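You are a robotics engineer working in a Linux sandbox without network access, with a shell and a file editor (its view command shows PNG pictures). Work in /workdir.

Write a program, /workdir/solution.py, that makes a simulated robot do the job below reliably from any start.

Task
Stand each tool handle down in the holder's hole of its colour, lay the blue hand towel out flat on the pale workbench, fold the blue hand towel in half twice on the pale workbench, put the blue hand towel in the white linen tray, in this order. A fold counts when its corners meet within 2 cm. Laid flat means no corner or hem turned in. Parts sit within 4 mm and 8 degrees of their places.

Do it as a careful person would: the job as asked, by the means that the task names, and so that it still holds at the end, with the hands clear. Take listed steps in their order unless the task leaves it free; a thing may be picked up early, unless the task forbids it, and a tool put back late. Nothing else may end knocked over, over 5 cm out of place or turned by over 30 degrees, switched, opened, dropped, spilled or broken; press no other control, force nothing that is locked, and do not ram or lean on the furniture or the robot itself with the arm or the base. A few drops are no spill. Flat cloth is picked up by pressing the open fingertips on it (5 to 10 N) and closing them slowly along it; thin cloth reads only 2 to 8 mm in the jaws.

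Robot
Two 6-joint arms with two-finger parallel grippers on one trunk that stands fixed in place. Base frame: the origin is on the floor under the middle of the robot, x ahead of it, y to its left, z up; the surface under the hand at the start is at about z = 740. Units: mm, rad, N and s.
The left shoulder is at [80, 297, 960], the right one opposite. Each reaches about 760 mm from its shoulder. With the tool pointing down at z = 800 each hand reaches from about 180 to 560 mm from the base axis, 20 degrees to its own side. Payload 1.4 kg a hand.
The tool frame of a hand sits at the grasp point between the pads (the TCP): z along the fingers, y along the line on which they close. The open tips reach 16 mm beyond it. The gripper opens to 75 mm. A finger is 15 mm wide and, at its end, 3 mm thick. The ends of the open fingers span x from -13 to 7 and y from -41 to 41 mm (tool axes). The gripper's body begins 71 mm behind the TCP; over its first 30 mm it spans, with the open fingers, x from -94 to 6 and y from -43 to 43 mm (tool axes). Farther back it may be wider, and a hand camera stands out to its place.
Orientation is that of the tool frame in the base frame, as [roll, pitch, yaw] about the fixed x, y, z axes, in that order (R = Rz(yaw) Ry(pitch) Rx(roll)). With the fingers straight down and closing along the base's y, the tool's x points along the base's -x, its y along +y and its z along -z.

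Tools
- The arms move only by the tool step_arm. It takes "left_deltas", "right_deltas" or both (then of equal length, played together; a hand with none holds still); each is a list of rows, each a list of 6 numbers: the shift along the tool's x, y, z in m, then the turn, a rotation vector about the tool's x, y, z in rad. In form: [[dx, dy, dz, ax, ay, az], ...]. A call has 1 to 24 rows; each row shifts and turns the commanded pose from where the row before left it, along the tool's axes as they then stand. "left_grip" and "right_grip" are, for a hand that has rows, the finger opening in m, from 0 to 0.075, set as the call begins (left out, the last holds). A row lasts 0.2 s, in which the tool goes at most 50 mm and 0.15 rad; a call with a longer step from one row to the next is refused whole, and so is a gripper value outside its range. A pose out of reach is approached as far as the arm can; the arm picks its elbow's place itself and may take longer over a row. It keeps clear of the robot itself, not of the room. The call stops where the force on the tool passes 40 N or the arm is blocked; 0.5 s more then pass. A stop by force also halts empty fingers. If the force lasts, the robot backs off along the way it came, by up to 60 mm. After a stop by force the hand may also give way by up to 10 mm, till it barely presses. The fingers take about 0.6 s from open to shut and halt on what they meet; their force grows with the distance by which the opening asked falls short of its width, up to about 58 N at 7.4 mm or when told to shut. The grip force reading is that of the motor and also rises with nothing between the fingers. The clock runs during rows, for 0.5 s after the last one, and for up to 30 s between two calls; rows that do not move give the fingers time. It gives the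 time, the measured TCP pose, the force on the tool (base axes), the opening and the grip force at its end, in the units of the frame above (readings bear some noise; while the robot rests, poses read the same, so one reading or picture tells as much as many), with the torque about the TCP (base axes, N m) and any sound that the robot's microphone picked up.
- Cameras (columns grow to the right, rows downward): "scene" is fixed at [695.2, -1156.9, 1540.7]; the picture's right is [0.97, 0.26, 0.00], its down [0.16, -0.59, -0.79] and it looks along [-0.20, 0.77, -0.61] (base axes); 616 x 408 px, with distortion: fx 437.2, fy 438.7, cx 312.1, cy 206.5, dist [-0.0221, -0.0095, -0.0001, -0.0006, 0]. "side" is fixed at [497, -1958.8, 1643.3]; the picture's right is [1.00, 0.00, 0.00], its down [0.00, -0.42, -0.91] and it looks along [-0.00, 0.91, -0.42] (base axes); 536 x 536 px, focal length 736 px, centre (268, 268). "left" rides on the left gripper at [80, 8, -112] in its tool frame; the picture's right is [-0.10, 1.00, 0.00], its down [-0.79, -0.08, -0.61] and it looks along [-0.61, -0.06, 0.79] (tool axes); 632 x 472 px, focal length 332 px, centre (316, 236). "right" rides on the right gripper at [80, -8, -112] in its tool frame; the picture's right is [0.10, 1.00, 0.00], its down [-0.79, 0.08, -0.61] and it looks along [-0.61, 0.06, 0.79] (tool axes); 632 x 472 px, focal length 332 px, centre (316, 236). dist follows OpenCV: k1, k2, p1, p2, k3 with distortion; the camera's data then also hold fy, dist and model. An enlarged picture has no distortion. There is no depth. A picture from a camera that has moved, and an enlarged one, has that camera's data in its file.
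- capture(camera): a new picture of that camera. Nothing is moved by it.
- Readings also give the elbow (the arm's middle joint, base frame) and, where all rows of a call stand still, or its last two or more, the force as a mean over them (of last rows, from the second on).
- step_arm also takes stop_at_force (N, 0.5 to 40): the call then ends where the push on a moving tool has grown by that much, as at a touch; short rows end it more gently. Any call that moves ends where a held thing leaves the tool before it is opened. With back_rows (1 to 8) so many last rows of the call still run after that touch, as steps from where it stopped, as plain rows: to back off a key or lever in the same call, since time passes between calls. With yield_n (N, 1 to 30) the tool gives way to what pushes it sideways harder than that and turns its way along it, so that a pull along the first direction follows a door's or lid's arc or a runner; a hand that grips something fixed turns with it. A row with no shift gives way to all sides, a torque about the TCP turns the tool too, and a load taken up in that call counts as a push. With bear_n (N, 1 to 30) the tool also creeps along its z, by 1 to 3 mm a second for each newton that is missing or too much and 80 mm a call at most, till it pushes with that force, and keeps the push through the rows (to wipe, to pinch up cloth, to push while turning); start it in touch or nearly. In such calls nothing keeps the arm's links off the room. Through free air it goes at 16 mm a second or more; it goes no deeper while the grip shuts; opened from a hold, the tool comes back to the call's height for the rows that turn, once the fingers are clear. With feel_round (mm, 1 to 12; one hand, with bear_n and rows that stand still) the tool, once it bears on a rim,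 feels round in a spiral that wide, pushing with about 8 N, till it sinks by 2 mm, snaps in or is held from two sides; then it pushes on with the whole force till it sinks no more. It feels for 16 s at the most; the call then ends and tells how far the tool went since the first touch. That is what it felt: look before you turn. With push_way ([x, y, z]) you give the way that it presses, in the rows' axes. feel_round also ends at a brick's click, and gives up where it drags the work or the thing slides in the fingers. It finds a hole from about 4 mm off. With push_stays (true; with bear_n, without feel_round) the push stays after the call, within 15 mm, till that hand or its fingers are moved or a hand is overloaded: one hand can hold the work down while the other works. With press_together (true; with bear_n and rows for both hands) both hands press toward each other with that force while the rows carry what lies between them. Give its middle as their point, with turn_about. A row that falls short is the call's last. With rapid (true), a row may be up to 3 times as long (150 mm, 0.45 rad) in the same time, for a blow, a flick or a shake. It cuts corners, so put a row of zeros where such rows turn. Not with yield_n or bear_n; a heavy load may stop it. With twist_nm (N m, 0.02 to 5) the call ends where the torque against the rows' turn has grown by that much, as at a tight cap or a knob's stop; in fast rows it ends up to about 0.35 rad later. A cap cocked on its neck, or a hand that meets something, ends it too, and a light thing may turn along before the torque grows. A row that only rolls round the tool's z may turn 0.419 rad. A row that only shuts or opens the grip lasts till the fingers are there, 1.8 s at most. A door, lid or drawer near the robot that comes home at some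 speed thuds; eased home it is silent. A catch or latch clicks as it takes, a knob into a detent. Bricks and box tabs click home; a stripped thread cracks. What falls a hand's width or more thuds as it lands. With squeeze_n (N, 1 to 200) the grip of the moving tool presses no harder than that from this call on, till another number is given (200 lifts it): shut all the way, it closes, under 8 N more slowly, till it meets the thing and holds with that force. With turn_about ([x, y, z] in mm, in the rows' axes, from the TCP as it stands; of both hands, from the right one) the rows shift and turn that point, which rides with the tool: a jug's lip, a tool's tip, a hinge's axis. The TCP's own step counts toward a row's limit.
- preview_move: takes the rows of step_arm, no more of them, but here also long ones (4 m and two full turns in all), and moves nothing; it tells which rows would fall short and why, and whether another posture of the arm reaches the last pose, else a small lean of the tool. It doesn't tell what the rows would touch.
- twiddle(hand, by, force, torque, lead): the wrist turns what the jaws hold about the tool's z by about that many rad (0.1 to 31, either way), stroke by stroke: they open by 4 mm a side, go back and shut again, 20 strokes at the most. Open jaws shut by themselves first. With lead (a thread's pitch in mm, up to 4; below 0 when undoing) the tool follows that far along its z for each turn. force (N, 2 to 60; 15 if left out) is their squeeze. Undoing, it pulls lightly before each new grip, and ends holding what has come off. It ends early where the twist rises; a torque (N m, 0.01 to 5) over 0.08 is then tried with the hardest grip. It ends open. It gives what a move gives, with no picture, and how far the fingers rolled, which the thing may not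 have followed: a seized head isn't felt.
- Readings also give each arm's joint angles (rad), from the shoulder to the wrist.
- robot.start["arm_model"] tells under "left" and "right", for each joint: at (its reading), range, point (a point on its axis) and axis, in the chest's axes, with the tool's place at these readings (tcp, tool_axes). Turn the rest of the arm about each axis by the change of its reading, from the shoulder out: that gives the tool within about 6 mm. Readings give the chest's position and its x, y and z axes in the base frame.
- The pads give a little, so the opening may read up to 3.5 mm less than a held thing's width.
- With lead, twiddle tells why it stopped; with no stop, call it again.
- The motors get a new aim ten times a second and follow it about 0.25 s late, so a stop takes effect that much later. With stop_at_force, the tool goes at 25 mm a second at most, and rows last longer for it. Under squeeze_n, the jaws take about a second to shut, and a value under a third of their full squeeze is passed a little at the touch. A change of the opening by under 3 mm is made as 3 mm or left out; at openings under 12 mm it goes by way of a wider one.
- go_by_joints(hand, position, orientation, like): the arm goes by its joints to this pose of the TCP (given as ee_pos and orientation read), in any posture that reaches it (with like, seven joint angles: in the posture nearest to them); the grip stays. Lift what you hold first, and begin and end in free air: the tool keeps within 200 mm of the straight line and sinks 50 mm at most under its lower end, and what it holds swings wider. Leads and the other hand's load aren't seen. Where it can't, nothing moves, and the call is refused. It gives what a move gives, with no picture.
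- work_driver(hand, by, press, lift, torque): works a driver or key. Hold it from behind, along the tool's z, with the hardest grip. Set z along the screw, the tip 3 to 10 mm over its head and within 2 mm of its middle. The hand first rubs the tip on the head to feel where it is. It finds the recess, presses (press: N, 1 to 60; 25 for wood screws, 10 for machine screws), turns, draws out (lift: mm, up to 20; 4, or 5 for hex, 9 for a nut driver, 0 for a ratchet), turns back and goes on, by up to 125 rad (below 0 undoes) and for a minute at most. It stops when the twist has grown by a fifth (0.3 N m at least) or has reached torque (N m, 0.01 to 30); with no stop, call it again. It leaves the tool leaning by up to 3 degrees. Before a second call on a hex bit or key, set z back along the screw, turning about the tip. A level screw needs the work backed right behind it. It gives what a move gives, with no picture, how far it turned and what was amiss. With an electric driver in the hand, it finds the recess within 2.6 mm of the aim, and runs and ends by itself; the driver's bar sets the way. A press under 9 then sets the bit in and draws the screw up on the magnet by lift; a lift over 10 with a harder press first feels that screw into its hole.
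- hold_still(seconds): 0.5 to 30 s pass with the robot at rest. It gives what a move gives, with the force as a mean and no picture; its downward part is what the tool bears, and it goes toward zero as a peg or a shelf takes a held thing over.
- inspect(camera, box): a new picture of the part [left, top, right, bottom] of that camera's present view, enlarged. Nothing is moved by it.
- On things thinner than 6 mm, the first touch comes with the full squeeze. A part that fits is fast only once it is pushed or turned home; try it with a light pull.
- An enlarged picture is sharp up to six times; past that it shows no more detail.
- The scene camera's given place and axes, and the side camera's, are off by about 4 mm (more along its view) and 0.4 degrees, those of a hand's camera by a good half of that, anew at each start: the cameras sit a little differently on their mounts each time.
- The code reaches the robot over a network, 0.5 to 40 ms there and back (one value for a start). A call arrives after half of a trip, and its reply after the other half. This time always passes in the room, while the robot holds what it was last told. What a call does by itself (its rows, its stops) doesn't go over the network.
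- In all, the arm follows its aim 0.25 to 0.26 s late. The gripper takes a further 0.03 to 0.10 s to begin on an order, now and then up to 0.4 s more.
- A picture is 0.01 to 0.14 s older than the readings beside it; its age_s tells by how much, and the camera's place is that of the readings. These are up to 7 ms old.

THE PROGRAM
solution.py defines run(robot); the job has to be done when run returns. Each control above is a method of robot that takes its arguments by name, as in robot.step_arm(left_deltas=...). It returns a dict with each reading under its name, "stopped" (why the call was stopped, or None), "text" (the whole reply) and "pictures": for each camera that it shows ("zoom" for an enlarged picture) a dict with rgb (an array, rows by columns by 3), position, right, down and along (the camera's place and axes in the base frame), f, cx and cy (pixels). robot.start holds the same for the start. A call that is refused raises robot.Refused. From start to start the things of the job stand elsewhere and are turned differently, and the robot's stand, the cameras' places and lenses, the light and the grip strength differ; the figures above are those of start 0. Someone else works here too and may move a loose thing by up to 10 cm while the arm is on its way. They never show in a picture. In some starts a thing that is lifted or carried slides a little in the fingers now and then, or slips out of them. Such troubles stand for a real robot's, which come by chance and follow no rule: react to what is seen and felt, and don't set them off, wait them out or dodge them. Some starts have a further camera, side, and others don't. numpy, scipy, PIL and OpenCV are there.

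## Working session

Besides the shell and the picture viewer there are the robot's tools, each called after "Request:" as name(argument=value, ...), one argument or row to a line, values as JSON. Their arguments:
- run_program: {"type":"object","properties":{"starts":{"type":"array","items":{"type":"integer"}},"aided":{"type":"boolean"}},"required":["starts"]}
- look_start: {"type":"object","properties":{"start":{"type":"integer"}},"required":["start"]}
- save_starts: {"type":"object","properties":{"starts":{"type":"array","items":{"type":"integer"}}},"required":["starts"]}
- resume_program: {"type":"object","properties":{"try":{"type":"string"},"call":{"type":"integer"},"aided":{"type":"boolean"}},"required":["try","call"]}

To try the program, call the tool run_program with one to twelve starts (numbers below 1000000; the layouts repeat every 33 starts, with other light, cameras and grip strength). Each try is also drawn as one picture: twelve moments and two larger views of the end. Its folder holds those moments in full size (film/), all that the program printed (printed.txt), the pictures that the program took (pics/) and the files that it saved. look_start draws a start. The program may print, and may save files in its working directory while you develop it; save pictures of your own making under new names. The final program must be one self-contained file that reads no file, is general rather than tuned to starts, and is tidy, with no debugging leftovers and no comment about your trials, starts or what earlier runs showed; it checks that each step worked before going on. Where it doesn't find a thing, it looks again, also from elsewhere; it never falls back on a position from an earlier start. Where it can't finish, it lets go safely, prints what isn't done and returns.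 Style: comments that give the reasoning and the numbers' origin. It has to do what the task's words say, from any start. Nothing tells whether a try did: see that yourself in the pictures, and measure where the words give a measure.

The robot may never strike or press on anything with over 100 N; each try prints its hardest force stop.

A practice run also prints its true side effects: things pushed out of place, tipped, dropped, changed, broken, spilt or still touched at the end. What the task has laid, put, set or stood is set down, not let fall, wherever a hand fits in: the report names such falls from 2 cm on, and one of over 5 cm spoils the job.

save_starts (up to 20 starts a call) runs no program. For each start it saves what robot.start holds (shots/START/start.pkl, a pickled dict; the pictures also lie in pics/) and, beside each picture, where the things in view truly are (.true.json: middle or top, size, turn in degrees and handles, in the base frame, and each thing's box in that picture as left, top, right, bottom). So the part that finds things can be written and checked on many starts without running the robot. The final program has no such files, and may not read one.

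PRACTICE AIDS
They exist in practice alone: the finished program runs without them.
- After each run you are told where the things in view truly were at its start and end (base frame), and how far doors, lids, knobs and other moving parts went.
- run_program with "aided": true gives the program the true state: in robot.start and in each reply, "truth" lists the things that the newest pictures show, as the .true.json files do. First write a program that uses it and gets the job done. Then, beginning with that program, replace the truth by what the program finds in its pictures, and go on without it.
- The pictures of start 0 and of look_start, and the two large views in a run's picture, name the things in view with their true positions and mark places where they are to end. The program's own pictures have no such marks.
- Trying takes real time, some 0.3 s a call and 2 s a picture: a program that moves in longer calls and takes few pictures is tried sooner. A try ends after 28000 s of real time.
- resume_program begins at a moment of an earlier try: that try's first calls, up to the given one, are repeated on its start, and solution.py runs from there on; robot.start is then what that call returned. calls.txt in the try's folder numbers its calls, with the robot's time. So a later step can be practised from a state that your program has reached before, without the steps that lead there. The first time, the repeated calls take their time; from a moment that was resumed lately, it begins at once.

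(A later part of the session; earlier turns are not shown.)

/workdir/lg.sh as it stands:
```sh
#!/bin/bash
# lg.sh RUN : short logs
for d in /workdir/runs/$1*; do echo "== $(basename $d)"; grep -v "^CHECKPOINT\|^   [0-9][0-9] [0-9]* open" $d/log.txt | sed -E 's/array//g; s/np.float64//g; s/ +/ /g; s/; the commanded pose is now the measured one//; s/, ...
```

```bash
cd /workdir; ./lg.sh 129 210 | grep -v " taken \|^ *tray\| preview \|fingers [0-9]\|out of reach"
```

```text
== 129_start600
tools left [] 154 172.3
edge 186.0 limit 184.2552269426571
 164 [[438, -85], [466, -171, 789], [339, -223], [176, -31, 734]] open 0.35 top 802.0 pairs 268 145 spread 327
 185 [[438, -87], [466, -170, 789], [268, -167], [340, 115]] open 0.34 top 792.0 pairs 225 204 spread 315
 take [(([337., 101.]), -28, -90.0, 8), (([ 270., -150.]), 0, 90.0, 8)]
 held [2.5, 2.8]
 231 [[691, 123], [692, -167], [225, -174], [229, 124]] open 0.98 top 754.0 pairs 462 467 spread 553
 253 [[691, 123], [692, -167], [217, -173], [217, 123]] open 0.99 top 746.0 pairs 474 475 spread 559
 take [(([454., 106.]), 0, -90.0, 8), (([ 456., -157.]), 0, 90.0, 8)]
 held [2.0, 2.8]
 284 laid [-9 -3 0] [ -4 -10 0] pitch [-10, 10] elbow [1.83, 0.6] F [1, 7]
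 296 [[232, -75], [479, -230], [485, -239], [230, -84]] open 0.51 top 755.0 pairs 9 11 spread 302
 aim left along -0.8 inward 10.5
 take [(([468., 18.]), -31, -90.0, 13)]
 held [2.5]
 aim right along -0.5 inward 3.0
 take [(([ 372., -141.]), -31, 90.0, 8)]
 ! 329 ['stopped in row 2 (right hand): the held thing left the tool']
 ! 335 ['stopped in row 2 (right hand): the held thing left the tool']
 held [3.5]
 hang x [-8 -7 -4 3] z [19 13 15 19]
 346 laid [-16 -5 1] [1 5 2] [ 1 -1 4] pitch [53, 54] elbow [2.44, 2.65] F [2, 3]
 358 [[517, -155], [517, -150], [518, -155], [501, -160]] open 0.26 top 764.0 pairs 17 5 spread 19
 363 tray [[517, -155], [517, -150], [518, -155], [501, -160]] open 0.26 top 764.0 pairs 17 5 spread 19
 take [(([ 463., -157.]), 90, 270.0, 8)]
 ! 379 ['stopped in row 2 (right hand): the held thing left the tool']
 ! 385 ['stopped in row 2 (right hand): the held thing left the tool']
 held [8.2]
 390 held along [-21. -22. -19. -22.] across [29. 53. 55. 51.] z [-20. -13. -10. -0.] spread 30
 393 hang along [ -2. -15. 5. 1.] across [15. 49. 61. 63.] z [-25. -23. -6. 5.] spread 57
 398 laid along [ -9. -18. -14. 0.] across [ 9. 53. 55. 61.] z [-40. -24. -25. -9.] spread 61
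 405 tray [[320, -584], [324, -588], [312, -583], [335, -545]] open 0.25 top 776.0 pairs 42 13 spread 44
PRINT left over [] 489.9
== 129_start601
tools left [] 179 192.9
edge 183.0 limit 237.30821906834097
 189 [[438, -35], [466, -121, 789], [339, -173], [176, 19, 734]] open 0.35 top 802.0 pairs 268 145 spread 327
 207 [[438, -37], [465, -119, 789], [266, -123], [328, 162]] open 0.35 top 792.0 pairs 227 205 spread 316
 take [(([321., 148.]), -28, -90.0, 8), (([ 264., -106.]), 1, 90.0, 8)]
 held [2.5, 2.2]
 253 [[699, 181], [703, -109], [237, -120], [230, 176]] open 0.99 top 753.0 pairs 469 466 spread 552
 275 [[699, 181], [703, -109], [229, -120], [224, 175]] open 0.99 top 746.0 pairs 475 474 spread 558
 take [(([458., 164.]), 1, -90.0, 8), (([465., -98.]), 1, 90.0, 8)]
 held [2.2, 2.5]
 306 laid [-7 4 0] [-10 -2 0] pitch [-10, 18] elbow [1.98, 0.73] F [3, 1]
 318 [[240, -33], [495, -177], [491, -186], [234, -37]] open 0.51 top 761.0 pairs 7 10 spread 297
 aim left along -1.3 inward 9.5
 take [(([464., 71.]), -30, -90.0, 18)]
 held [2.2]
 aim right along -0.1 inward -0.0
 take [(([373., -92.]), -30, 90.0, 8)]
 ! 353 ['stopped in row 1 (right hand): the held thing left the tool']
 ! 357 ['stopped in row 1 (right hand): the held thing left the tool']
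 held [3.6]
 hang x [-32 -32 1 0] z [16 15 17 42]
 370 laid [-8 -1 0] [-3 1 2] [-27 -16 0] pitch [51, 54] elbow [2.71, 2.44] F [3, 2]
 382 [[524, -99], [521, -98], [497, -112], [516, -100]] open 0.27 top 766.0 pairs 8 28 spread 30
 386 tray [[524, -99], [521, -98], [497, -112], [516, -100]] open 0.27 top 766.0 pairs 8 28 spread 30
 take [(([ 464., -109.]), 89, 270.0, 8)]
 ! 405 ['stopped in row 1 (right hand): the held thing left the tool']
 held [2.5]
 453 held along [-33. -33. -31. -30.] across [39. 48. 47. 31.] z [-17. -19. -11. -3.] spread 24
 456 hang along [-12. -87. -38. 2.] across [ 15. -265. -205. 21.] z [-254. -301. -301. -64.] spread 382
 461 laid along [179. 172. 211. 10.] across [ -21. -269. -201. 36.] z [-14. -46. -46. -40.] spread 345
 467 tray [[451, -90], [489, -158], [287, -395, 753], [457, -337, 773]] open 0.24 top 812.0 pairs 249 312 spread 347
 477 [[451, -90], [489, -158], [287, -395, 753], [457, -337, 773]] open 0.24 top 812.0 pairs 249 312 spread 347
PRINT the towel: no short hem lies free
 490 [[451, -90], [489, -158], [287, -395, 753], [457, -337, 773]] open 0.24 top 812.0 pairs 249 312 spread 347
PRINT the towel: no short hem lies free
 502 [[451, -90], [489, -158], [287, -395, 753], [457, -337, 773]] open 0.24 top 812.0 pairs 249 312 spread 347
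PRINT the towel: the fingers can't get at the towel to draw it
 514 [[451, -90], [489, -158], [287, -395, 753], [457, -337, 773]] open 0.24 top 812.0 pairs 249 312 spread 347
PRINT the towel: the fingers can't get at the towel to draw it
PRINT left over ['lay the towel out flat', 'fold the towel once', 'fold the towel twice', 'put the towel in the tray'] 608.1
== 129_start603
tools left [] 140 164.8
edge 228.0 limit 133.53776711151562
 150 [[488, -135], [516, -221, 789], [389, -273], [226, -81, 734]] open 0.35 top 802.0 pairs 268 145 spread 327
 170 [[488, -135], [516, -221, 789], [292, -211], [392, 50]] open 0.35 top 794.0 pairs 208 229 spread 302
 take [(([383., 31.]), -13, -90.0, 8), (([ 290., -198.]), -12, 90.0, 8)]
 held [2.2, 2.1]
 216 [[720, 67], [713, -223], [247, -217], [256, 81]] open 0.98 top 754.0 pairs 464 466 spread 552
 236 [[720, 67], [713, -223], [238, -215], [246, 81]] open 0.99 top 749.0 pairs 474 475 spread 558
 take [(([476., 57.]), -1, -90.0, 8), (([ 472., -210.]), -1, 90.0, 8)]
 held [2.1, 2.1]
 268 laid [-12 2 0] [-12 -6 1] pitch [-10, 13] elbow [1.84, 0.43] F [2, 3]
 280 [[266, -88], [520, -229], [518, -242], [257, -97]] open 0.51 top 756.0 pairs 13 13 spread 299
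 aim left along 2.5 inward 5.5
 take [(([488., 11.]), -29, -90.0, 8)]
 held [1.8]
 aim right along -2.2 inward 1.5
 take [(([ 393., -153.]), -29, 90.0, 18)]
 held [4.0]
 hang x [-12 -10 10 15] z [20 21 23 22]
 331 laid [-3 0 -1] [0 6 2] [3 2 4] pitch [54, 51] elbow [2.2, 2.81] F [2, 3]
 343 [[522, -204], [522, -199], [525, -202], [518, -205]] open 0.26 top 763.0 pairs 4 5 spread 9
 348 tray [[522, -204], [522, -199], [525, -202], [518, -205]] open 0.26 top 763.0 pairs 4 5 spread 9
 take [(([ 463., -205.]), 88, 270.0, 8)]
 held [2.0]
 413 held along [-10. -9. -1. 19.] across [53. 61. 59. 58.] z [ 1. 5. 4. -11.] spread 32
 416 hang along [41. 96. 90. 27.] across [ 50. -291. -280. 49.] z [-215. -291. -281. -30.] spread 435
 421 laid along [183. 355. 344. 24.] across [ 58. -263. -246. 45.] z [-29. -23. -9. -35.] spread 452
 428 tray [[659, -210, 758], [651, -227, 773], [367, -549], [522, -548, 753]] open 0.34 top 799.0 pairs 365 430 spread 448
 439 [[659, -210, 758], [651, -227, 773], [367, -549], [522, -548, 753]] open 0.34 top 799.0 pairs 365 430 spread 448
PRINT the towel: the fingers can't get at the towel to draw it
 452 [[659, -210, 758], [651, -227, 773], [367, -549], [522, -548, 753]] open 0.34 top 799.0 pairs 365 430 spread 448
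PRINT the towel: the fingers can't get at the towel to draw it
 465 [[659, -210, 758], [651, -227, 773], [367, -549], [522, -548, 753]] open 0.34 top 799.0 pairs 365 430 spread 448
PRINT the towel: no short hem lies free
 478 [[659, -210, 758], [651, -227, 773], [367, -549], [522, -548, 753]] open 0.34 top 799.0 pairs 365 430 spread 448
PRINT the towel: the fingers can't get at the towel to draw it
PRINT left over ['lay the towel out flat', 'fold the towel once', 'fold the towel twice', 'put the towel in the tray'] 605.5
== 129_start610
tools left [] 139 164.6
edge 184.5 limit 185.6251162699681
 149 [[438, -85], [466, -171, 789], [339, -223], [176, -31, 734]] open 0.35 top 802.0 pairs 268 145 spread 327
 168 [[438, -88], [466, -169, 789], [282, -172], [340, 112]] open 0.33 top 792.0 pairs 223 190 spread 312
 take [(([332., 97.]), -33, -90.0, 8), (([ 279., -155.]), 0, 90.0, 8)]
 held [2.5, 2.2]
 212 [[696, 127], [698, -163], [231, -168], [232, 128]] open 0.99 top 754.0 pairs 464 467 spread 551
 234 [[696, 127], [698, -163], [223, -168], [223, 127]] open 0.99 top 746.0 pairs 473 475 spread 557
 take [(([457., 113.]), 0, -90.0, 8), (([ 460., -150.]), 0, 90.0, 8)]
 held [2.5, 2.2]
 265 laid [-8 1 0] [-7 -4 0] pitch [-10, 9] elbow [1.84, 0.56] F [1, 8]
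 277 [[236, -81], [488, -231], [487, -239], [232, -87]] open 0.51 top 756.0 pairs 7 8 spread 297
 aim left along 0.1 inward 10.5
 take [(([466., 17.]), -30, -90.0, 13)]
 held [2.2]
 aim right along 0.2 inward 2.0
 take [(([ 372., -144.]), -30, 90.0, 8)]
 ! 396 ['stopped in row 2 (right hand): the held thing left the tool']
 held [3.1]
 hang x [ -10 -155 -24 -12] z [13 1 1 51]
 409 laid [ 92 -107 10] [155 -29 0] [ 54 -134 0] pitch [53, 54] elbow [2.44, 2.62] F [2, 3]
 421 [[425, -37], [580, -66], [482, -170], [518, -143, 751]] open 0.32 top 786.0 pairs 141 143 spread 158
PRINT the towel: no short hem lies free
 434 [[425, -37], [580, -66], [482, -170], [518, -143, 751]] open 0.32 top 786.0 pairs 141 143 spread 158
 453 [[402, -27], [577, -67], [312, -117], [357, -125, 751]] open 0.32 top 782.0 pairs 108 270 spread 270
PRINT the towel: no short hem lies free
 466 [[402, -27], [577, -67], [312, -117], [357, -125, 751]] open 0.32 top 782.0 pairs 108 270 spread 270
PRINT the towel: no short hem lies free
 479 [[402, -27], [577, -67], [312, -117], [357, -125, 751]] open 0.32 top 782.0 pairs 108 270 spread 270
PRINT the towel: the corner is no longer where it was
 496 [[402, -27], [577, -67], [312, -117], [357, -125, 751]] open 0.32 top 782.0 pairs 108 270 spread 270
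PRINT the towel: no short hem lies free
PRINT left over ['lay the towel out flat', 'fold the towel once', 'fold the towel twice', 'put the towel in the tray'] 624.2
== 129_start618
tools left [] 144 168.0
edge 174.0 limit 132.41319180244477
 155 [[438, -135], [466, -221, 789], [339, -272], [176, -81, 734]] open 0.35 top 802.0 pairs 268 145 spread 327
 180 [[438, -135], [466, -220, 789], [238, -225], [330, 54]] open 0.37 top 795.0 pairs 218 233 spread 310
 take [(([317., 37.]), -26, -90.0, 8), (([ 229., -210.]), -7, 90.0, 8)]
 held [2.2, 2.2]
 226 [[709, 76], [711, -215], [244, -219], [242, 78]] open 1.0 top 752.0 pairs 467 467 spread 553
 250 [[709, 76], [711, -215], [236, -219], [236, 78]] open 1.0 top 746.0 pairs 473 475 spread 558
 take [(([464., 56.]), 0, -90.0, 8), (([ 464., -206.]), 0, 90.0, 8)]
 held [2.2, 2.2]
 283 laid [-10 2 0] [-11 -4 0] pitch [-10, 8] elbow [1.79, 0.73] F [1, 11]
 296 [[240, -80], [486, -239], [483, -250], [233, -87]] open 0.51 top 759.0 pairs 10 11 spread 298
 aim left along 1.3 inward 4.5
 take [(([469., 3.]), -33, -90.0, 18)]
 held [2.2]
 aim right along -2.2 inward 10.0
 take [(([ 366., -146.]), -33, 90.0, 8)]
 ! 397 ['stopped in row 2 (right hand): the held thing left the tool']
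 held [3.7]
 hang x [-15 -15 7 10] z [22 21 34 57]
 408 laid [-6 -3 -1] [-13 -18 -1] [-36 -18 -1] pitch [51, 54] elbow [2.26, 2.79] F [2, 3]
 421 [[533, -187], [520, -205], [499, -210], [526, -190]] open 0.28 top 771.0 pairs 8 22 spread 41
 427 tray [[533, -187], [520, -205], [499, -210], [526, -190]] open 0.28 top 771.0 pairs 8 22 spread 41
 take [(([ 459., -219.]), 85, 270.0, 8)]
 held [2.2]
 492 held along [-55. -55. -4. -3.] across [40. 46. 52. 41.] z [-16. -16. -11. -4.] spread 54
 495 hang along [ 9. 52. 63. 11.] across [ 18. -337. -303. 20.] z [-253. -285. -260. -4.] spread 457
 500 laid along [166. 313. 334. 10.] across [ -19. -313. -260. 21.] z [-37. -40. -17. -9.] spread 453
 507 tray [[638, -252], [652, -306, 765], [300, -557], [463, -531]] open 0.33 top 802.0 pairs 329 433 spread 455
 519 [[638, -252], [652, -306, 765], [300, -557], [463, -531]] open 0.33 top 802.0 pairs 329 433 spread 455
PRINT the towel: the fingers can't get at the towel to draw it
 533 [[638, -252], [652, -306, 765], [300, -557], [463, -531]] open 0.33 top 802.0 pairs 329 433 spread 455
PRINT the towel: no short hem lies free
PRINT EXC RuntimeError('out of time') [('main', 2011), ('run', 1716), ('survey', 1928), ('survey', 1328), ('look', 458), ('calm', 408), ('call4', 1999)]
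```

```bash
cd /workdir; ./lg.sh 129 260 | grep  "==\|take \|fingers [0-9]\|held \[" | grep -v "^ *fingers.*/.*@" | grep -A12 "==\|270.0" | grep -v "^--" | cut -c1-260; echo; ./lg.sh 127 260 | grep -A3 "==\|270.0" | cut -c1-260;  ./lg.sh 128 260 | grep -A3 "==\|270.0" | cut -c1-260
```

```text
== 129_start600
 take [(([337., 101.]), -28, -90.0, 8), (([ 270., -150.]), 0, 90.0, 8)]
 held [2.5, 2.8]
 take [(([454., 106.]), 0, -90.0, 8), (([ 456., -157.]), 0, 90.0, 8)]
 held [2.0, 2.8]
 take [(([468., 18.]), -31, -90.0, 13)]
 fingers 29.5@8 24.0@9 17.2@9 11.5@9 2.5@10
 held [2.5]
 take [(([ 372., -141.]), -31, 90.0, 8)]
 fingers 35.2@23 29.2@24 23.8@14 18.8@21 14.0@22 3.5@23
 held [3.5]
 take [(([ 463., -157.]), 90, 270.0, 8)]
 fingers 36.5@15 29.5@15 22.5@9 16.5@14 13.0@16 8.5@14
 held [8.2]
== 129_start601
 take [(([321., 148.]), -28, -90.0, 8), (([ 264., -106.]), 1, 90.0, 8)]
 held [2.5, 2.2]
 take [(([458., 164.]), 1, -90.0, 8), (([465., -98.]), 1, 90.0, 8)]
 held [2.2, 2.5]
 take [(([464., 71.]), -30, -90.0, 18)]
 fingers 29.5@8 23.8@11 17.3@10 11.5@11 2.5@11
 held [2.2]
 take [(([373., -92.]), -30, 90.0, 8)]
 fingers 35.6@22 29.5@0 23.8@11 17.3@2 11.5@11 4.0@24
 held [3.6]
 take [(([ 464., -109.]), 89, 270.0, 8)]
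 fingers 36.4@15 29.5@15 22.7@17 15.8@2 10.8@8 4.0@14
 fingers 36.4@15 30.2@17 24.1@17 19.1@17 10.4@17 2.5@17
 held [2.5]
== 129_start603
 take [(([383., 31.]), -13, -90.0, 8), (([ 290., -198.]), -12, 90.0, 8)]
 held [2.2, 2.1]
 take [(([476., 57.]), -1, -90.0, 8), (([ 472., -210.]), -1, 90.0, 8)]
 held [2.1, 2.1]
 take [(([488., 11.]), -29, -90.0, 8)]
 fingers 31.4@8 24.9@10 19.2@10 12.9@10 1.8@9
 held [1.8]
 take [(([ 393., -153.]), -29, 90.0, 18)]
 fingers 36.9@22 31.2@23 24.9@24 18.7@23 12.0@23 4.1@24
 held [4.0]
 take [(([ 463., -205.]), 88, 270.0, 8)]
 fingers 36.2@17 30.2@17 24.1@17 17.6@17 11.8@17 4.0@16
 fingers 36.1@15 30.2@16 24.9@15 18.0@16 11.3@16 2.1@16
 held [2.0]
== 129_start610
 take [(([332., 97.]), -33, -90.0, 8), (([ 279., -155.]), 0, 90.0, 8)]
 held [2.5, 2.2]
 take [(([457., 113.]), 0, -90.0, 8), (([ 460., -150.]), 0, 90.0, 8)]
 held [2.5, 2.2]
 take [(([466., 17.]), -30, -90.0, 13)]
 fingers 31.2@8 24.6@10 19.1@10 10.8@10 2.2@10
 held [2.2]
 take [(([ 372., -144.]), -30, 90.0, 8)]
 fingers 37.0@22 30.4@23 25.1@23 18.8@23 13.3@24 4.5@24
 fingers 36.4@23 31.2@23 24.9@24 19.1@24 11.7@24 2.5@24
 fingers 36.8@23 30.4@23 23.2@24 19.6@24 11.4@10 3.1@24
 held [3.1]
== 129_start618
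 take [(([317., 37.]), -26, -90.0, 8), (([ 229., -210.]), -7, 90.0, 8)]
 held [2.2, 2.2]
 take [(([464., 56.]), 0, -90.0, 8), (([ 464., -206.]), 0, 90.0, 8)]
 held [2.2, 2.2]
 take [(([469., 3.]), -33, -90.0, 18)]
 fingers 30.8@8 24.9@8 18.9@10 13.2@10 0.0@10
 fingers 31.0@9 24.9@9 18.9@10 13.2@9 4.4@10
 held [2.2]
 take [(([ 366., -146.]), -33, 90.0, 8)]
 fingers 36.3@23 31.0@23 24.6@23 18.3@23 13.2@23 4.6@24
 fingers 37.2@22 30.6@23 24.2@23 17.4@24 13.6@24 4.0@19
 held [3.7]
 take [(([ 459., -219.]), 85, 270.0, 8)]
 fingers 36.7@15 30.1@16 24.0@18 18.3@17 10.6@17 3.1@17
 fingers 35.6@16 29.7@16 24.2@17 17.8@17 12.1@16 3.5@17
 held [2.2]

== 127_start496
PRINT calibrated: pictures agree within 0.90 mm
edge 181.5 limit 187.8218057540468 tray (([ 398.2, -502.4]), 2.8624050617218018)
 34 [[438, -85], [466, -171, 789], [339, -223], [176, -31, 734]] open 0.35 top 802.0 pairs 268 145 spread 327
--
 take [(([ 477., -147.]), 91, 270.0, 8)]
 fingers 40.3@16 34.2@16 28.0@17 22.1@16 16.2@17 10.6@17
 held [10.4]
 250 taken [[509, -121, 756], [510, -119, 758], [515, -119, 767], [505, -120, 752]] open 0.25 top 769.0 pairs 6 10 spread 18
--
 take [(([ 471., -139.]), 91, 270.0, 8)]
 ! 272 ['stopped in row 2 (right hand): the held thing left the tool']
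 fingers 40.6@13 34.4@7 28.0@13 22.1@14 16.2@17 7.8@17
 held [7.6]
--
 take [(([ 462., -142.]), 83, 270.0, 8)]
 ! 326 ['stopped in row 2 (right hand): the held thing left the tool']
 ! 334 ['stopped in row 1 (right hand): the held thing left the tool']
 fingers 64.1@14 60.5@15 54.3@8 47.6@13 42.3@15 35.8@1 29.7@10 24.1@13 16.5@15 4.8@16
--
 take [(([ 469., -136.]), 87, 270.0, 8)]
 fingers 66.1@15 60.2@15 54.0@16 48.2@17 42.3@17 36.1@16 29.7@17 24.1@18 17.6@18 5.9@16
 held [5.6]
 394 taken [[509, -77], [519, -81, 790], [525, -74, 777], [498, -74]] open 0.23 top 790.0 pairs 13 16 spread 53
--
 take [(([ 474., -125.]), 90, 270.0, 8)]
 ! 432 ['stopped in row 2 (right hand): the held thing left the tool']
 fingers 66.1@14 58.8@15 54.3@16 47.6@16 41.4@10 35.8@14 30.5@15 23.0@16 18.5@18 8.4@16
 held [6.7]
--
== 127_start497
PRINT calibrated: pictures agree within 0.75 mm
edge 171.0 limit 134.81009426974543 tray (([ 414.9, -438.1]), -5.492317199707031)
 35 [[438, -135], [466, -221, 789], [339, -272], [176, -81, 734]] open 0.35 top 802.0 pairs 268 145 spread 327
--
 take [(([ 481., -202.]), 90, 270.0, 8)]
 ! 254 ['stopped in row 1 (right hand): the held thing left the tool']
 ! 262 ['stopped in row 2 (right hand): the held thing left the tool']
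 fingers 66.1@15 59.9@1 52.4@8 47.9@13 40.7@15 34.6@15 28.7@8 23.0@12 17.5@15 7.6@17
--
 take [(([ 456., -196.]), 89, 270.0, 8)]
 ! 317 ['stopped in row 2 (right hand): the held thing left the tool']
 fingers 40.7@16 34.4@16 26.4@16 20.7@9 15.6@14 8.4@16
 held [8.4]
--
== 127_start499
PRINT calibrated: pictures agree within 0.80 mm
edge 175.5 limit 187.30610813462692 tray (([ 393.1, -487.5]), 9.039482116699219)
 34 [[438, -85], [466, -171, 789], [339, -223], [176, -31, 734]] open 0.35 top 802.0 pairs 268 145 spread 327
--
 take [(([ 464., -162.]), 87, 270.0, 8)]
 ! 242 ['stopped in row 1 (right hand): the held thing left the tool']
 ! 250 ['stopped in row 2 (right hand): the held thing left the tool']
 ! 256 ['stopped in row 2 (right hand): the held thing left the tool']
--
 take [(([ 452., -139.]), 89, 270.0, 8)]
 ! 301 ['stopped in row 1 (right hand): the held thing left the tool']
 fingers 38.6@15 32.6@1 26.5@9 21.9@13 17.2@15 8.0@16
 held [7.5]
--
== 127_start502
PRINT calibrated: pictures agree within 1.10 mm
edge 183.0 limit 237.17607425932226 tray (([ 376. , -347.1]), -0.49391937255859375)
 34 [[438, -35], [466, -121, 789], [339, -173], [176, 19, 734]] open 0.35 top 802.0 pairs 268 145 spread 327
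--
 take [(([480., -97.]), 92, 270.0, 8)]
 ! 241 ['stopped in row 2 (right hand): the held thing left the tool']
 fingers 38.4@14 32.5@16 28.2@14 21.7@7 15.8@11 6.5@15
 held [6.5]
--
 take [(([448., -88.]), 79, 270.0, 8)]
 ! 289 ['stopped in row 1 (right hand): the held thing left the tool']
 fingers 66.3@15 60.1@2 53.6@12 48.0@14 41.9@15 35.6@16 30.4@17 24.2@17 18.0@16 7.8@15
 held [7.8]
--
== 127_start515
PRINT calibrated: pictures agree within 0.80 mm
edge 225.0 limit 137.11290149401503 tray (([ 432.3, -493.4]), -16.32685089111328)
 35 [[488, -135], [516, -221, 789], [389, -273], [226, -81, 734]] open 0.35 top 802.0 pairs 268 145 spread 327
--
 take [(([ 476., -206.]), 87, 270.0, 8)]
 ! 272 ['stopped in row 1 (right hand): the held thing left the tool']
 ! 282 ['stopped in row 2 (right hand): the held thing left the tool']
 fingers 66.9@15 60.6@15 52.5@2 46.2@8 41.4@13 34.9@15 29.4@16 22.6@16 17.0@8 8.6@13
--
 take [(([ 460., -194.]), 84, 270.0, 8)]
 ! 332 ['stopped in row 1 (right hand): the held thing left the tool']
 fingers 38.9@16 33.6@17 26.9@1 21.0@12 13.9@14 8.3@17
 held [8.2]
== 128_start504
PRINT calibrated: pictures agree within 0.77 mm
edge 228.0 limit 135.10315678329735 tray (([ 422. , -485.6]), 6.952957630157471)
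 34 [[488, -135], [516, -221, 789], [389, -273], [226, -81, 734]] open 0.35 top 802.0 pairs 268 145 spread 327
--
== 128_start505
PRINT calibrated: pictures agree within 0.98 mm
edge 172.5 limit 181.1566662210859 tray (([ 420.4, -531. ]), 7.853313446044922)
 34 [[438, -85], [466, -171, 789], [339, -223], [176, -31, 734]] open 0.35 top 802.0 pairs 268 145 spread 327
--
== 128_start508
PRINT calibrated: pictures agree within 0.93 mm
edge 172.5 limit 188.43776494152706 tray (([ 438.5, -396.8]), -6.3904876708984375)
 34 [[438, -85], [466, -171, 789], [339, -223], [176, -31, 734]] open 0.35 top 802.0 pairs 268 145 spread 327
--
== 128_start531
PRINT calibrated: pictures agree within 0.93 mm
edge 178.5 limit 176.83971927698025 tray (([ 411.8, -397.4]), 5.511477470397949)
 34 [[438, -85], [466, -171, 789], [339, -223], [176, -31, 734]] open 0.35 top 802.0 pairs 268 145 spread 327
--
 take [(([ 483., -177.]), 89, 270.0, 8)]
 fingers 37.3@16 30.6@16 25.2@17 18.7@16 13.3@17 2.2@17
 fingers 37.4@15 31.0@15 25.0@16 19.1@18 13.0@17 4.3@17
 fingers 37.4@17 28.4@17 24.7@18 19.1@18 12.8@17 0.0@17
--
 take [(([ 446., -182.]), 78, 270.0, 8)]
 ! 452 ['stopped in row 2 (right hand): the held thing left the tool']
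 ! 456 ['stopped in row 1 (right hand): the held thing left the tool']
 fingers 38.0@16 29.5@9 25.9@3 17.5@9 11.9@14 4.1@16
--
 take [(([ 415., -181.]), 75, 270.0, 8)]
 ! 559 ['stopped in row 1 (right hand): the held thing left the tool']
 fingers 35.8@16 29.0@2 24.8@9 18.9@14 12.8@16 6.3@17
 fingers 36.5@17 31.1@18 23.2@18 17.3@17 11.3@17 2.9@17
--
== 128_start534
PRINT calibrated: pictures agree within 1.29 mm
edge 186.0 limit 184.42332389590217 tray (([ 439.5, -526.4]), -5.343055725097656)
 34 [[438, -85], [466, -171, 789], [339, -223], [176, -31, 734]] open 0.35 top 802.0 pairs 268 145 spread 327
```

View /workdir/runs/129_start603/sheet.png

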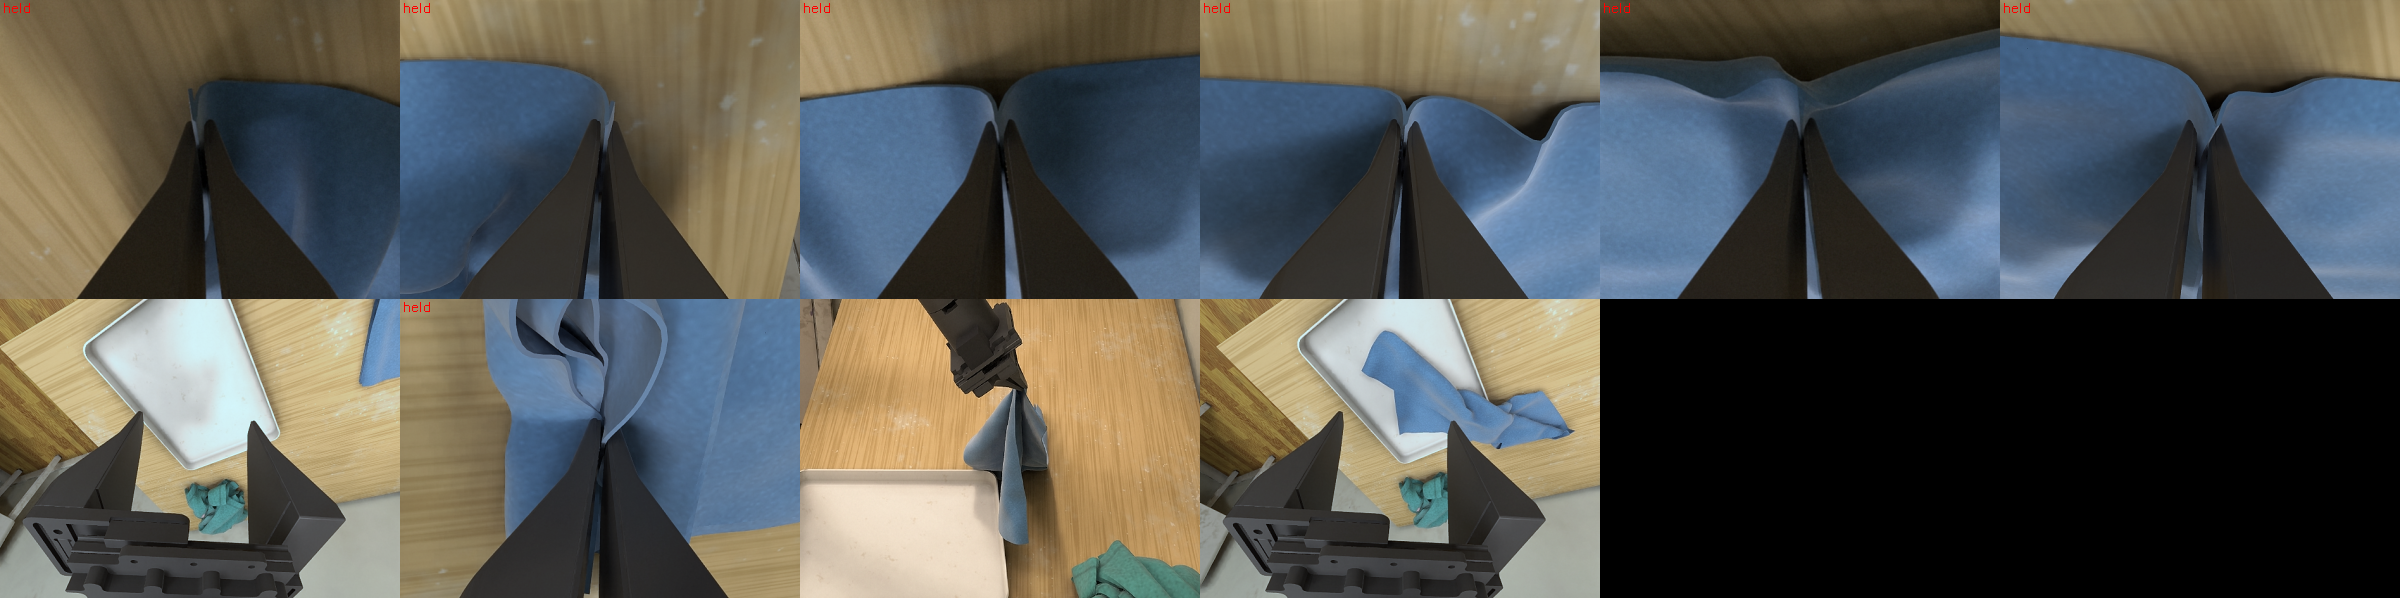

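```bash
cd /workdir; diff /tmp/src_1520/65_towel.py src/65_towel.py; diff /tmp/src_1520/70_towelwork.py src/70_towelwork.py | head -150; ls -t exp | head -20
```

```text
10c10
< # A way to gather a pleat: the push on the fingertips, the least opening that a good hold reads, and the stages of
---
> # A way to gather a pleat: the push on the fingertips, the least and most that a good hold reads, and the stages of
12,13c12,13
< # a pleat of one layer about 2, of two layers 3 to 4 and of four layers 7 or more.
< Gather = collections.namedtuple("Gather", "push reads stages")
---
> # a pleat of one layer about 2, of two layers 3 to 4 and of four layers 7 to 9.
> Gather = collections.namedtuple("Gather", "push least most stages")
16,18c16,19
< SCOOP = Gather(8, 1.1, [(37, -4, 2.5), (0, 14.5, 3.5)])
< # The folded towel is 4 mm thick.  The pitch just makes up for that, so the first finger pushes all four hems.
< STACK = Gather(15, 5.5, [(52, -6, 4), (34, 9, 6), (16, 18, 9), (0, 26, 9)])
---
> SCOOP = Gather(8, 1.1, 16, [(37, -4, 2.5), (0, 14.5, 3.5)])
> # The folded towel is 4 mm thick.  The pitch just makes up for that, so the first finger pushes all four hems while
> # the second holds them down.  A wider reading is a pleat with a flat top, inside which the lowest layer is loose.
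> STACK = Gather(15, 6.3, 10.3, [(42, -5, 5.5), (30, 6, 7.5), (16, 18, 11), (0, 33, 11)])
21,22c22,23
< PINCH = Gather(8, 1.1, [(37, -18.5, 0), (0, 0, 0)])
< DOUBLE_PINCH = Gather(22, 2.7, [(43, -21.5, 0), (0, 0, 0)])
---
> PINCH = Gather(8, 1.1, 16, [(37, -18.5, 0), (0, 0, 0)])
> DOUBLE_PINCH = Gather(22, 2.7, 16, [(43, -21.5, 0), (0, 0, 0)])
60c61
<         self.y = self.limit - 50 - TOWEL[1] / 2     # the middle of the strip
---
>         self.y = self.limit - 60 - TOWEL[1] / 2     # the middle of the strip
151c152
<     def plan_grips(self, spots, swerves=(0, 8, -8, 16, -16)):
---
>     def plan_grips(self, spots, swerves=(0, 8, -8, 16, -16), leans=(8, 4, 0, 13, 18, 24, -4, -8, -16, -24)):
155c156
<         for hand, swerve, lean in itertools.product(spots, swerves, (8, 4, 0, 13, 18, 24, -4, -8, -16, -24)):
---
>         for hand, swerve, lean in itertools.product(spots, swerves, leans):
159c160
<                 options[hand].append((abs(swerve - swerves[0]) / 6 + grip.gather.push * ((lean - 5) / 40) ** 2, grip))
---
>                 options[hand].append((abs(swerve - swerves[0]) / 6 + grip.gather.push * ((lean - 6.5) / 40) ** 2, grip))
190c191
<     def take(self, grips):
---
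>     def take(self, grips, insist=True):
192c193,194
<         The fingers close by 6 mm at a time: in longer jerks a lower layer is left behind."""
---
>         The fingers close by 6 mm at a time: in longer jerks a lower layer is left behind.  Unless it is to
>         `insist` on a good hold, a second try makes do with any."""
194c196,197
<         for _ in range(3):
---
>         closing = [*range(span, 11, -6), 0]
>         for attempt in range(3):
196,198c199,202
<             self.work_fingers(grips, [*range(span, 12, -6), 0])
<             grips = {hand: grip for hand, grip in grips.items() if self.arms[hand].opening < grip.gather.reads}
<             if not grips:
---
>             self.work_fingers(grips, closing)
>             grips = {hand: grip for hand, grip in grips.items() if not grip.gather.least < self.arms[hand].opening < grip.gather.most}
>             partly = set(grips) <= set(self.holding())
>             if not grips or (partly and attempt and not insist):
200,201c204,205
<             if set(grips) <= set(self.holding()):       # only some of the layers: smooth them out again
<                 self.work_fingers(grips, [0, span / 2, span])
---
>             if partly:      # only some of the layers: smooth them out again
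>                 self.work_fingers(grips, closing[::-1])
207c211
<         return [hand for hand in HANDS if SCOOP.reads < self.arms[hand].opening < 16]
---
>         return [hand for hand in HANDS if SCOOP.least < self.arms[hand].opening < SCOOP.most]
219a224,229
> 
>     def fling(self, poses):
>         """Move briskly with the cloth in both hands, a pose to a row."""
>         trouble = self.rig.follow({hand: [pose[hand] for pose in poses] for hand in HANDS}, rapid=True)
>         if trouble or len(self.holding()) < 2:
>             raise Failed(trouble or "the towel has slipped out of the fingers")
15c15
< Fold = collections.namedtuple("Fold", "holds way sign laying opening")
---
> Fold = collections.namedtuple("Fold", "holds way sign laying brisk opening")
17,18c17,18
< FIRST_FOLD = Fold([(PINCH, 14, -2), (PINCH, 14, -3.5)], 56, -1,
<                   [(264, 270, 5), (250, 245, 10), (151, 196, 10), (50, 85, 10), (15, 50, 10), (0, 35, 10)], 50)
---
> FIRST_FOLD = Fold([(PINCH, 14, -4.3), (PINCH, 14, -2)], 56, -1,
>                   [(264, 270, 5), (250, 245, 10), (151, 196, 10), (50, 85, 10), (15, 50, 10), (0, 35, 10)], False, 50)
21c21
<                    [(215, 175, 25), (205, 150, 28), (160, 136, 35), (95, 100, 45), (35, 55, 55), (0, 30, 55)], 30)
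---
>                    [(215, 165, 25), (130, 136, 33), (60, 88, 44), (18, 50, 53), (0, 30, 55)], True, 30)
24a25
> PATIENCE = 4        # failed steps in a row
87,90c88
<         swing = [at(SWING_END + dx, top + dz, pitch) for dx, dz, pitch in SWING]
<         trouble = self.rig.follow({hand: [poses[hand] for poses in swing] for hand in HANDS}, rapid=True)
<         if trouble:
<             raise Failed(trouble)
---
>         self.fling([at(SWING_END + dx, top + dz, pitch) for dx, dz, pitch in SWING])
121a120,125
>     def place_for_half(self):
>         """Where the first fold is laid: as far from the holder as the left arm reaches and the tray allows, so that
>         the left hand has room to lean for the second.  Half the towel, turned, spans 400 mm both ways."""
>         rightmost = max(-67, self.tray.corners()[:, 1].max() + 222) if self.tray else -67
>         return vec(max(414, self.edge + 198), min(self.limit - 202, max(self.limit - 245, rightmost)))
> 
131a136,147
>     def make_room(self, grips):
>         """The left hand, which has its hold, leans away till the right one has room to press."""
>         grip = grips["left"]
>         for more in (0, 4, 8, 12):
>             pose = raised(Grip(grip.place, grip.way, grip.gather, grip.yaw, grip.lean + more).pose(0), 10)
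>             if more and not self.clear({"left": pose}, 5):
>                 break
>             chosen = pose
>             if apart({"left": pose, "right": raised(grips["right"].pose(), -25)}, 50) > 38:
>                 break
>         self.go({"left": chosen}, speed=60)
> 
141c157
<         grips = self.plan_grips(spots, swerves=(0,)) or self.plan_grips(spots)
---
>         grips = self.plan_grips(spots, swerves=(0,), leans=(0, 4, 8, 13, 18)) or self.plan_grips(spots)
150a167,168
>                 if hand == "left":
>                     self.make_room(grips)
152,154c170
<         held = norm(left - right) + 3, [grip.lean for grip in grips.values()]
<         path = [self.pair(middle + fold.sign * (short + 15 - half / 2) * toward(fold.way), BENCH + z, fold.way, fold.sign * pitch, *held)
<                 for short, z, pitch in fold.laying]
---
>         held = norm(left - right) + 3, [max(grip.lean, 0) for grip in grips.values()]
156,158c172,173
<                    path[0], speed=120)
<         self.rig.call("hold_still", seconds=2)
<         self.carry(*path[1:], speed=110)
---
>                    speed=120)
>         self.lay_fold(fold, middle + fold.sign * (15 - half / 2) * toward(fold.way), held)
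160a176,185
>     def lay_fold(self, fold, end, held):
>         path = [self.pair(end + fold.sign * short * toward(fold.way), BENCH + z, fold.way, fold.sign * pitch, *held)
>                 for short, z, pitch in fold.laying]
>         self.carry(path[0], speed=120)
>         self.rig.call("hold_still", seconds=2)
>         if fold.brisk:
>             self.fling(path[1:])
>         else:
>             self.carry(*path[1:], speed=110)
> 
176,179c201,203
<     def stow(self, towel):
<         """Scoop up the folded towel by the short side with its hems, near the corners so that they stay together,
<         and lay it along the tray."""
<         self.look_in_tray()
---
>     def lift_stack(self, towel, from_corners=62):
>         """Scoop up the folded towel by the short side with its hems, near the corners so that they stay together.
>         Returns the poses that raise it off the bench, and how far the hold is from the middle of that side."""
182,183c206,207
<         length, way = norm(along), heading(along)
<         grips = self.plan_grips({"right": (far_right + 60 * unit(near_right - far_right), way, STACK)}, swerves=(180, 188, 172))
---
>         way, place = heading(along), far_right + from_corners * unit(near_right - far_right)
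>         grips = self.plan_grips({"right": (place, way, STACK)}, swerves=(180, 188, 172))
186,196c210
<         grip, arm = grips["right"], self.arms["right"]
<         aside = norm((near_right + far_right) / 2 - grip.place)
< 
<         def over(share, z):
<             return {"right": arm.tilted((vec(grip.place + share * along, BENCH + z), facing(way + grip.yaw)))}
< 
<         def at(short, z, pitch):
<             yaw = self.tray.yaw
<             place = self.tray.middle + aside * toward(yaw - 90) + (short - length / 2 + 22) * toward(yaw)
<             return {"right": arm.tilted((vec(place, TRAY_FLOOR + z), pitched(yaw, pitch) @ facing(yaw - 90)))}
< 
---
>         grip = grips["right"]
198,199c212,223
<         self.take(grips)
<         self.carry(over(0.2, 0.5 * length), over(0.5, length + 75), at(*INTO_TRAY[0]), speed=120)
---
>         grip.place = Towel([self.near["right"]], Grid(place - 100, place + 100, 0.5)).border(place, way)
>         self.take(grips, insist=False)
>         rise = [{"right": self.arms["right"].tilted((vec(place + share * along, BENCH + z), facing(way + grip.yaw)))}
>                 for share, z in ((0.2, 0.5 * norm(along)), (0.5, norm(along) + 75))]
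>         return rise, norm(near_right - far_right) / 2 - from_corners
> 
>     def lay_stack(self, rise, aside, middle, yaw, floor):
>         poses = []
>         for short, z, pitch in INTO_TRAY:
>             place = middle + aside * toward(yaw - 90) + (short + 22 - TOWEL[0] / 4) * toward(yaw)
>             poses.append({"right": self.arms["right"].tilted((vec(place, floor + z), pitched(yaw, pitch) @ facing(yaw - 90)))})
>         self.carry(*rise, poses[0], speed=120)
201c225
<         self.carry(*[at(*step) for step in INTO_TRAY[1:]], speed=110)
---
>         self.carry(*poses[1:], speed=110)
203a228,231
>     def stow(self, towel):
>         self.look_in_tray()
>         self.lay_stack(*self.lift_stack(towel), self.tray.middle, self.tray.yaw, TRAY_FLOOR)
> 
240c268
<                     self.fold(towel, FIRST_FOLD, vec(max(414, self.edge + 198), min(self.limit - 202, 0)))
---
>                     self.fold(towel, FIRST_FOLD, self.place_for_half())
242c270
<                     self.fold(towel, SECOND_FOLD, vec(435, self.y - 20))
---
>                     self.fold(towel, SECOND_FOLD, vec(435, self.y - 12))
252c280
<                 if failures == 4:
---
>                 if failures == PATIENCE:
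full.py
t50.py
hooks.py
t84.py
t83.py
t82.py
t81.py
t80.py
t74.py
m.py
t73.py
t72.py
t71.py
t70.py
t58.py
t63.py
t62.py
t60.py
feas5.py
dbg_take.py
```

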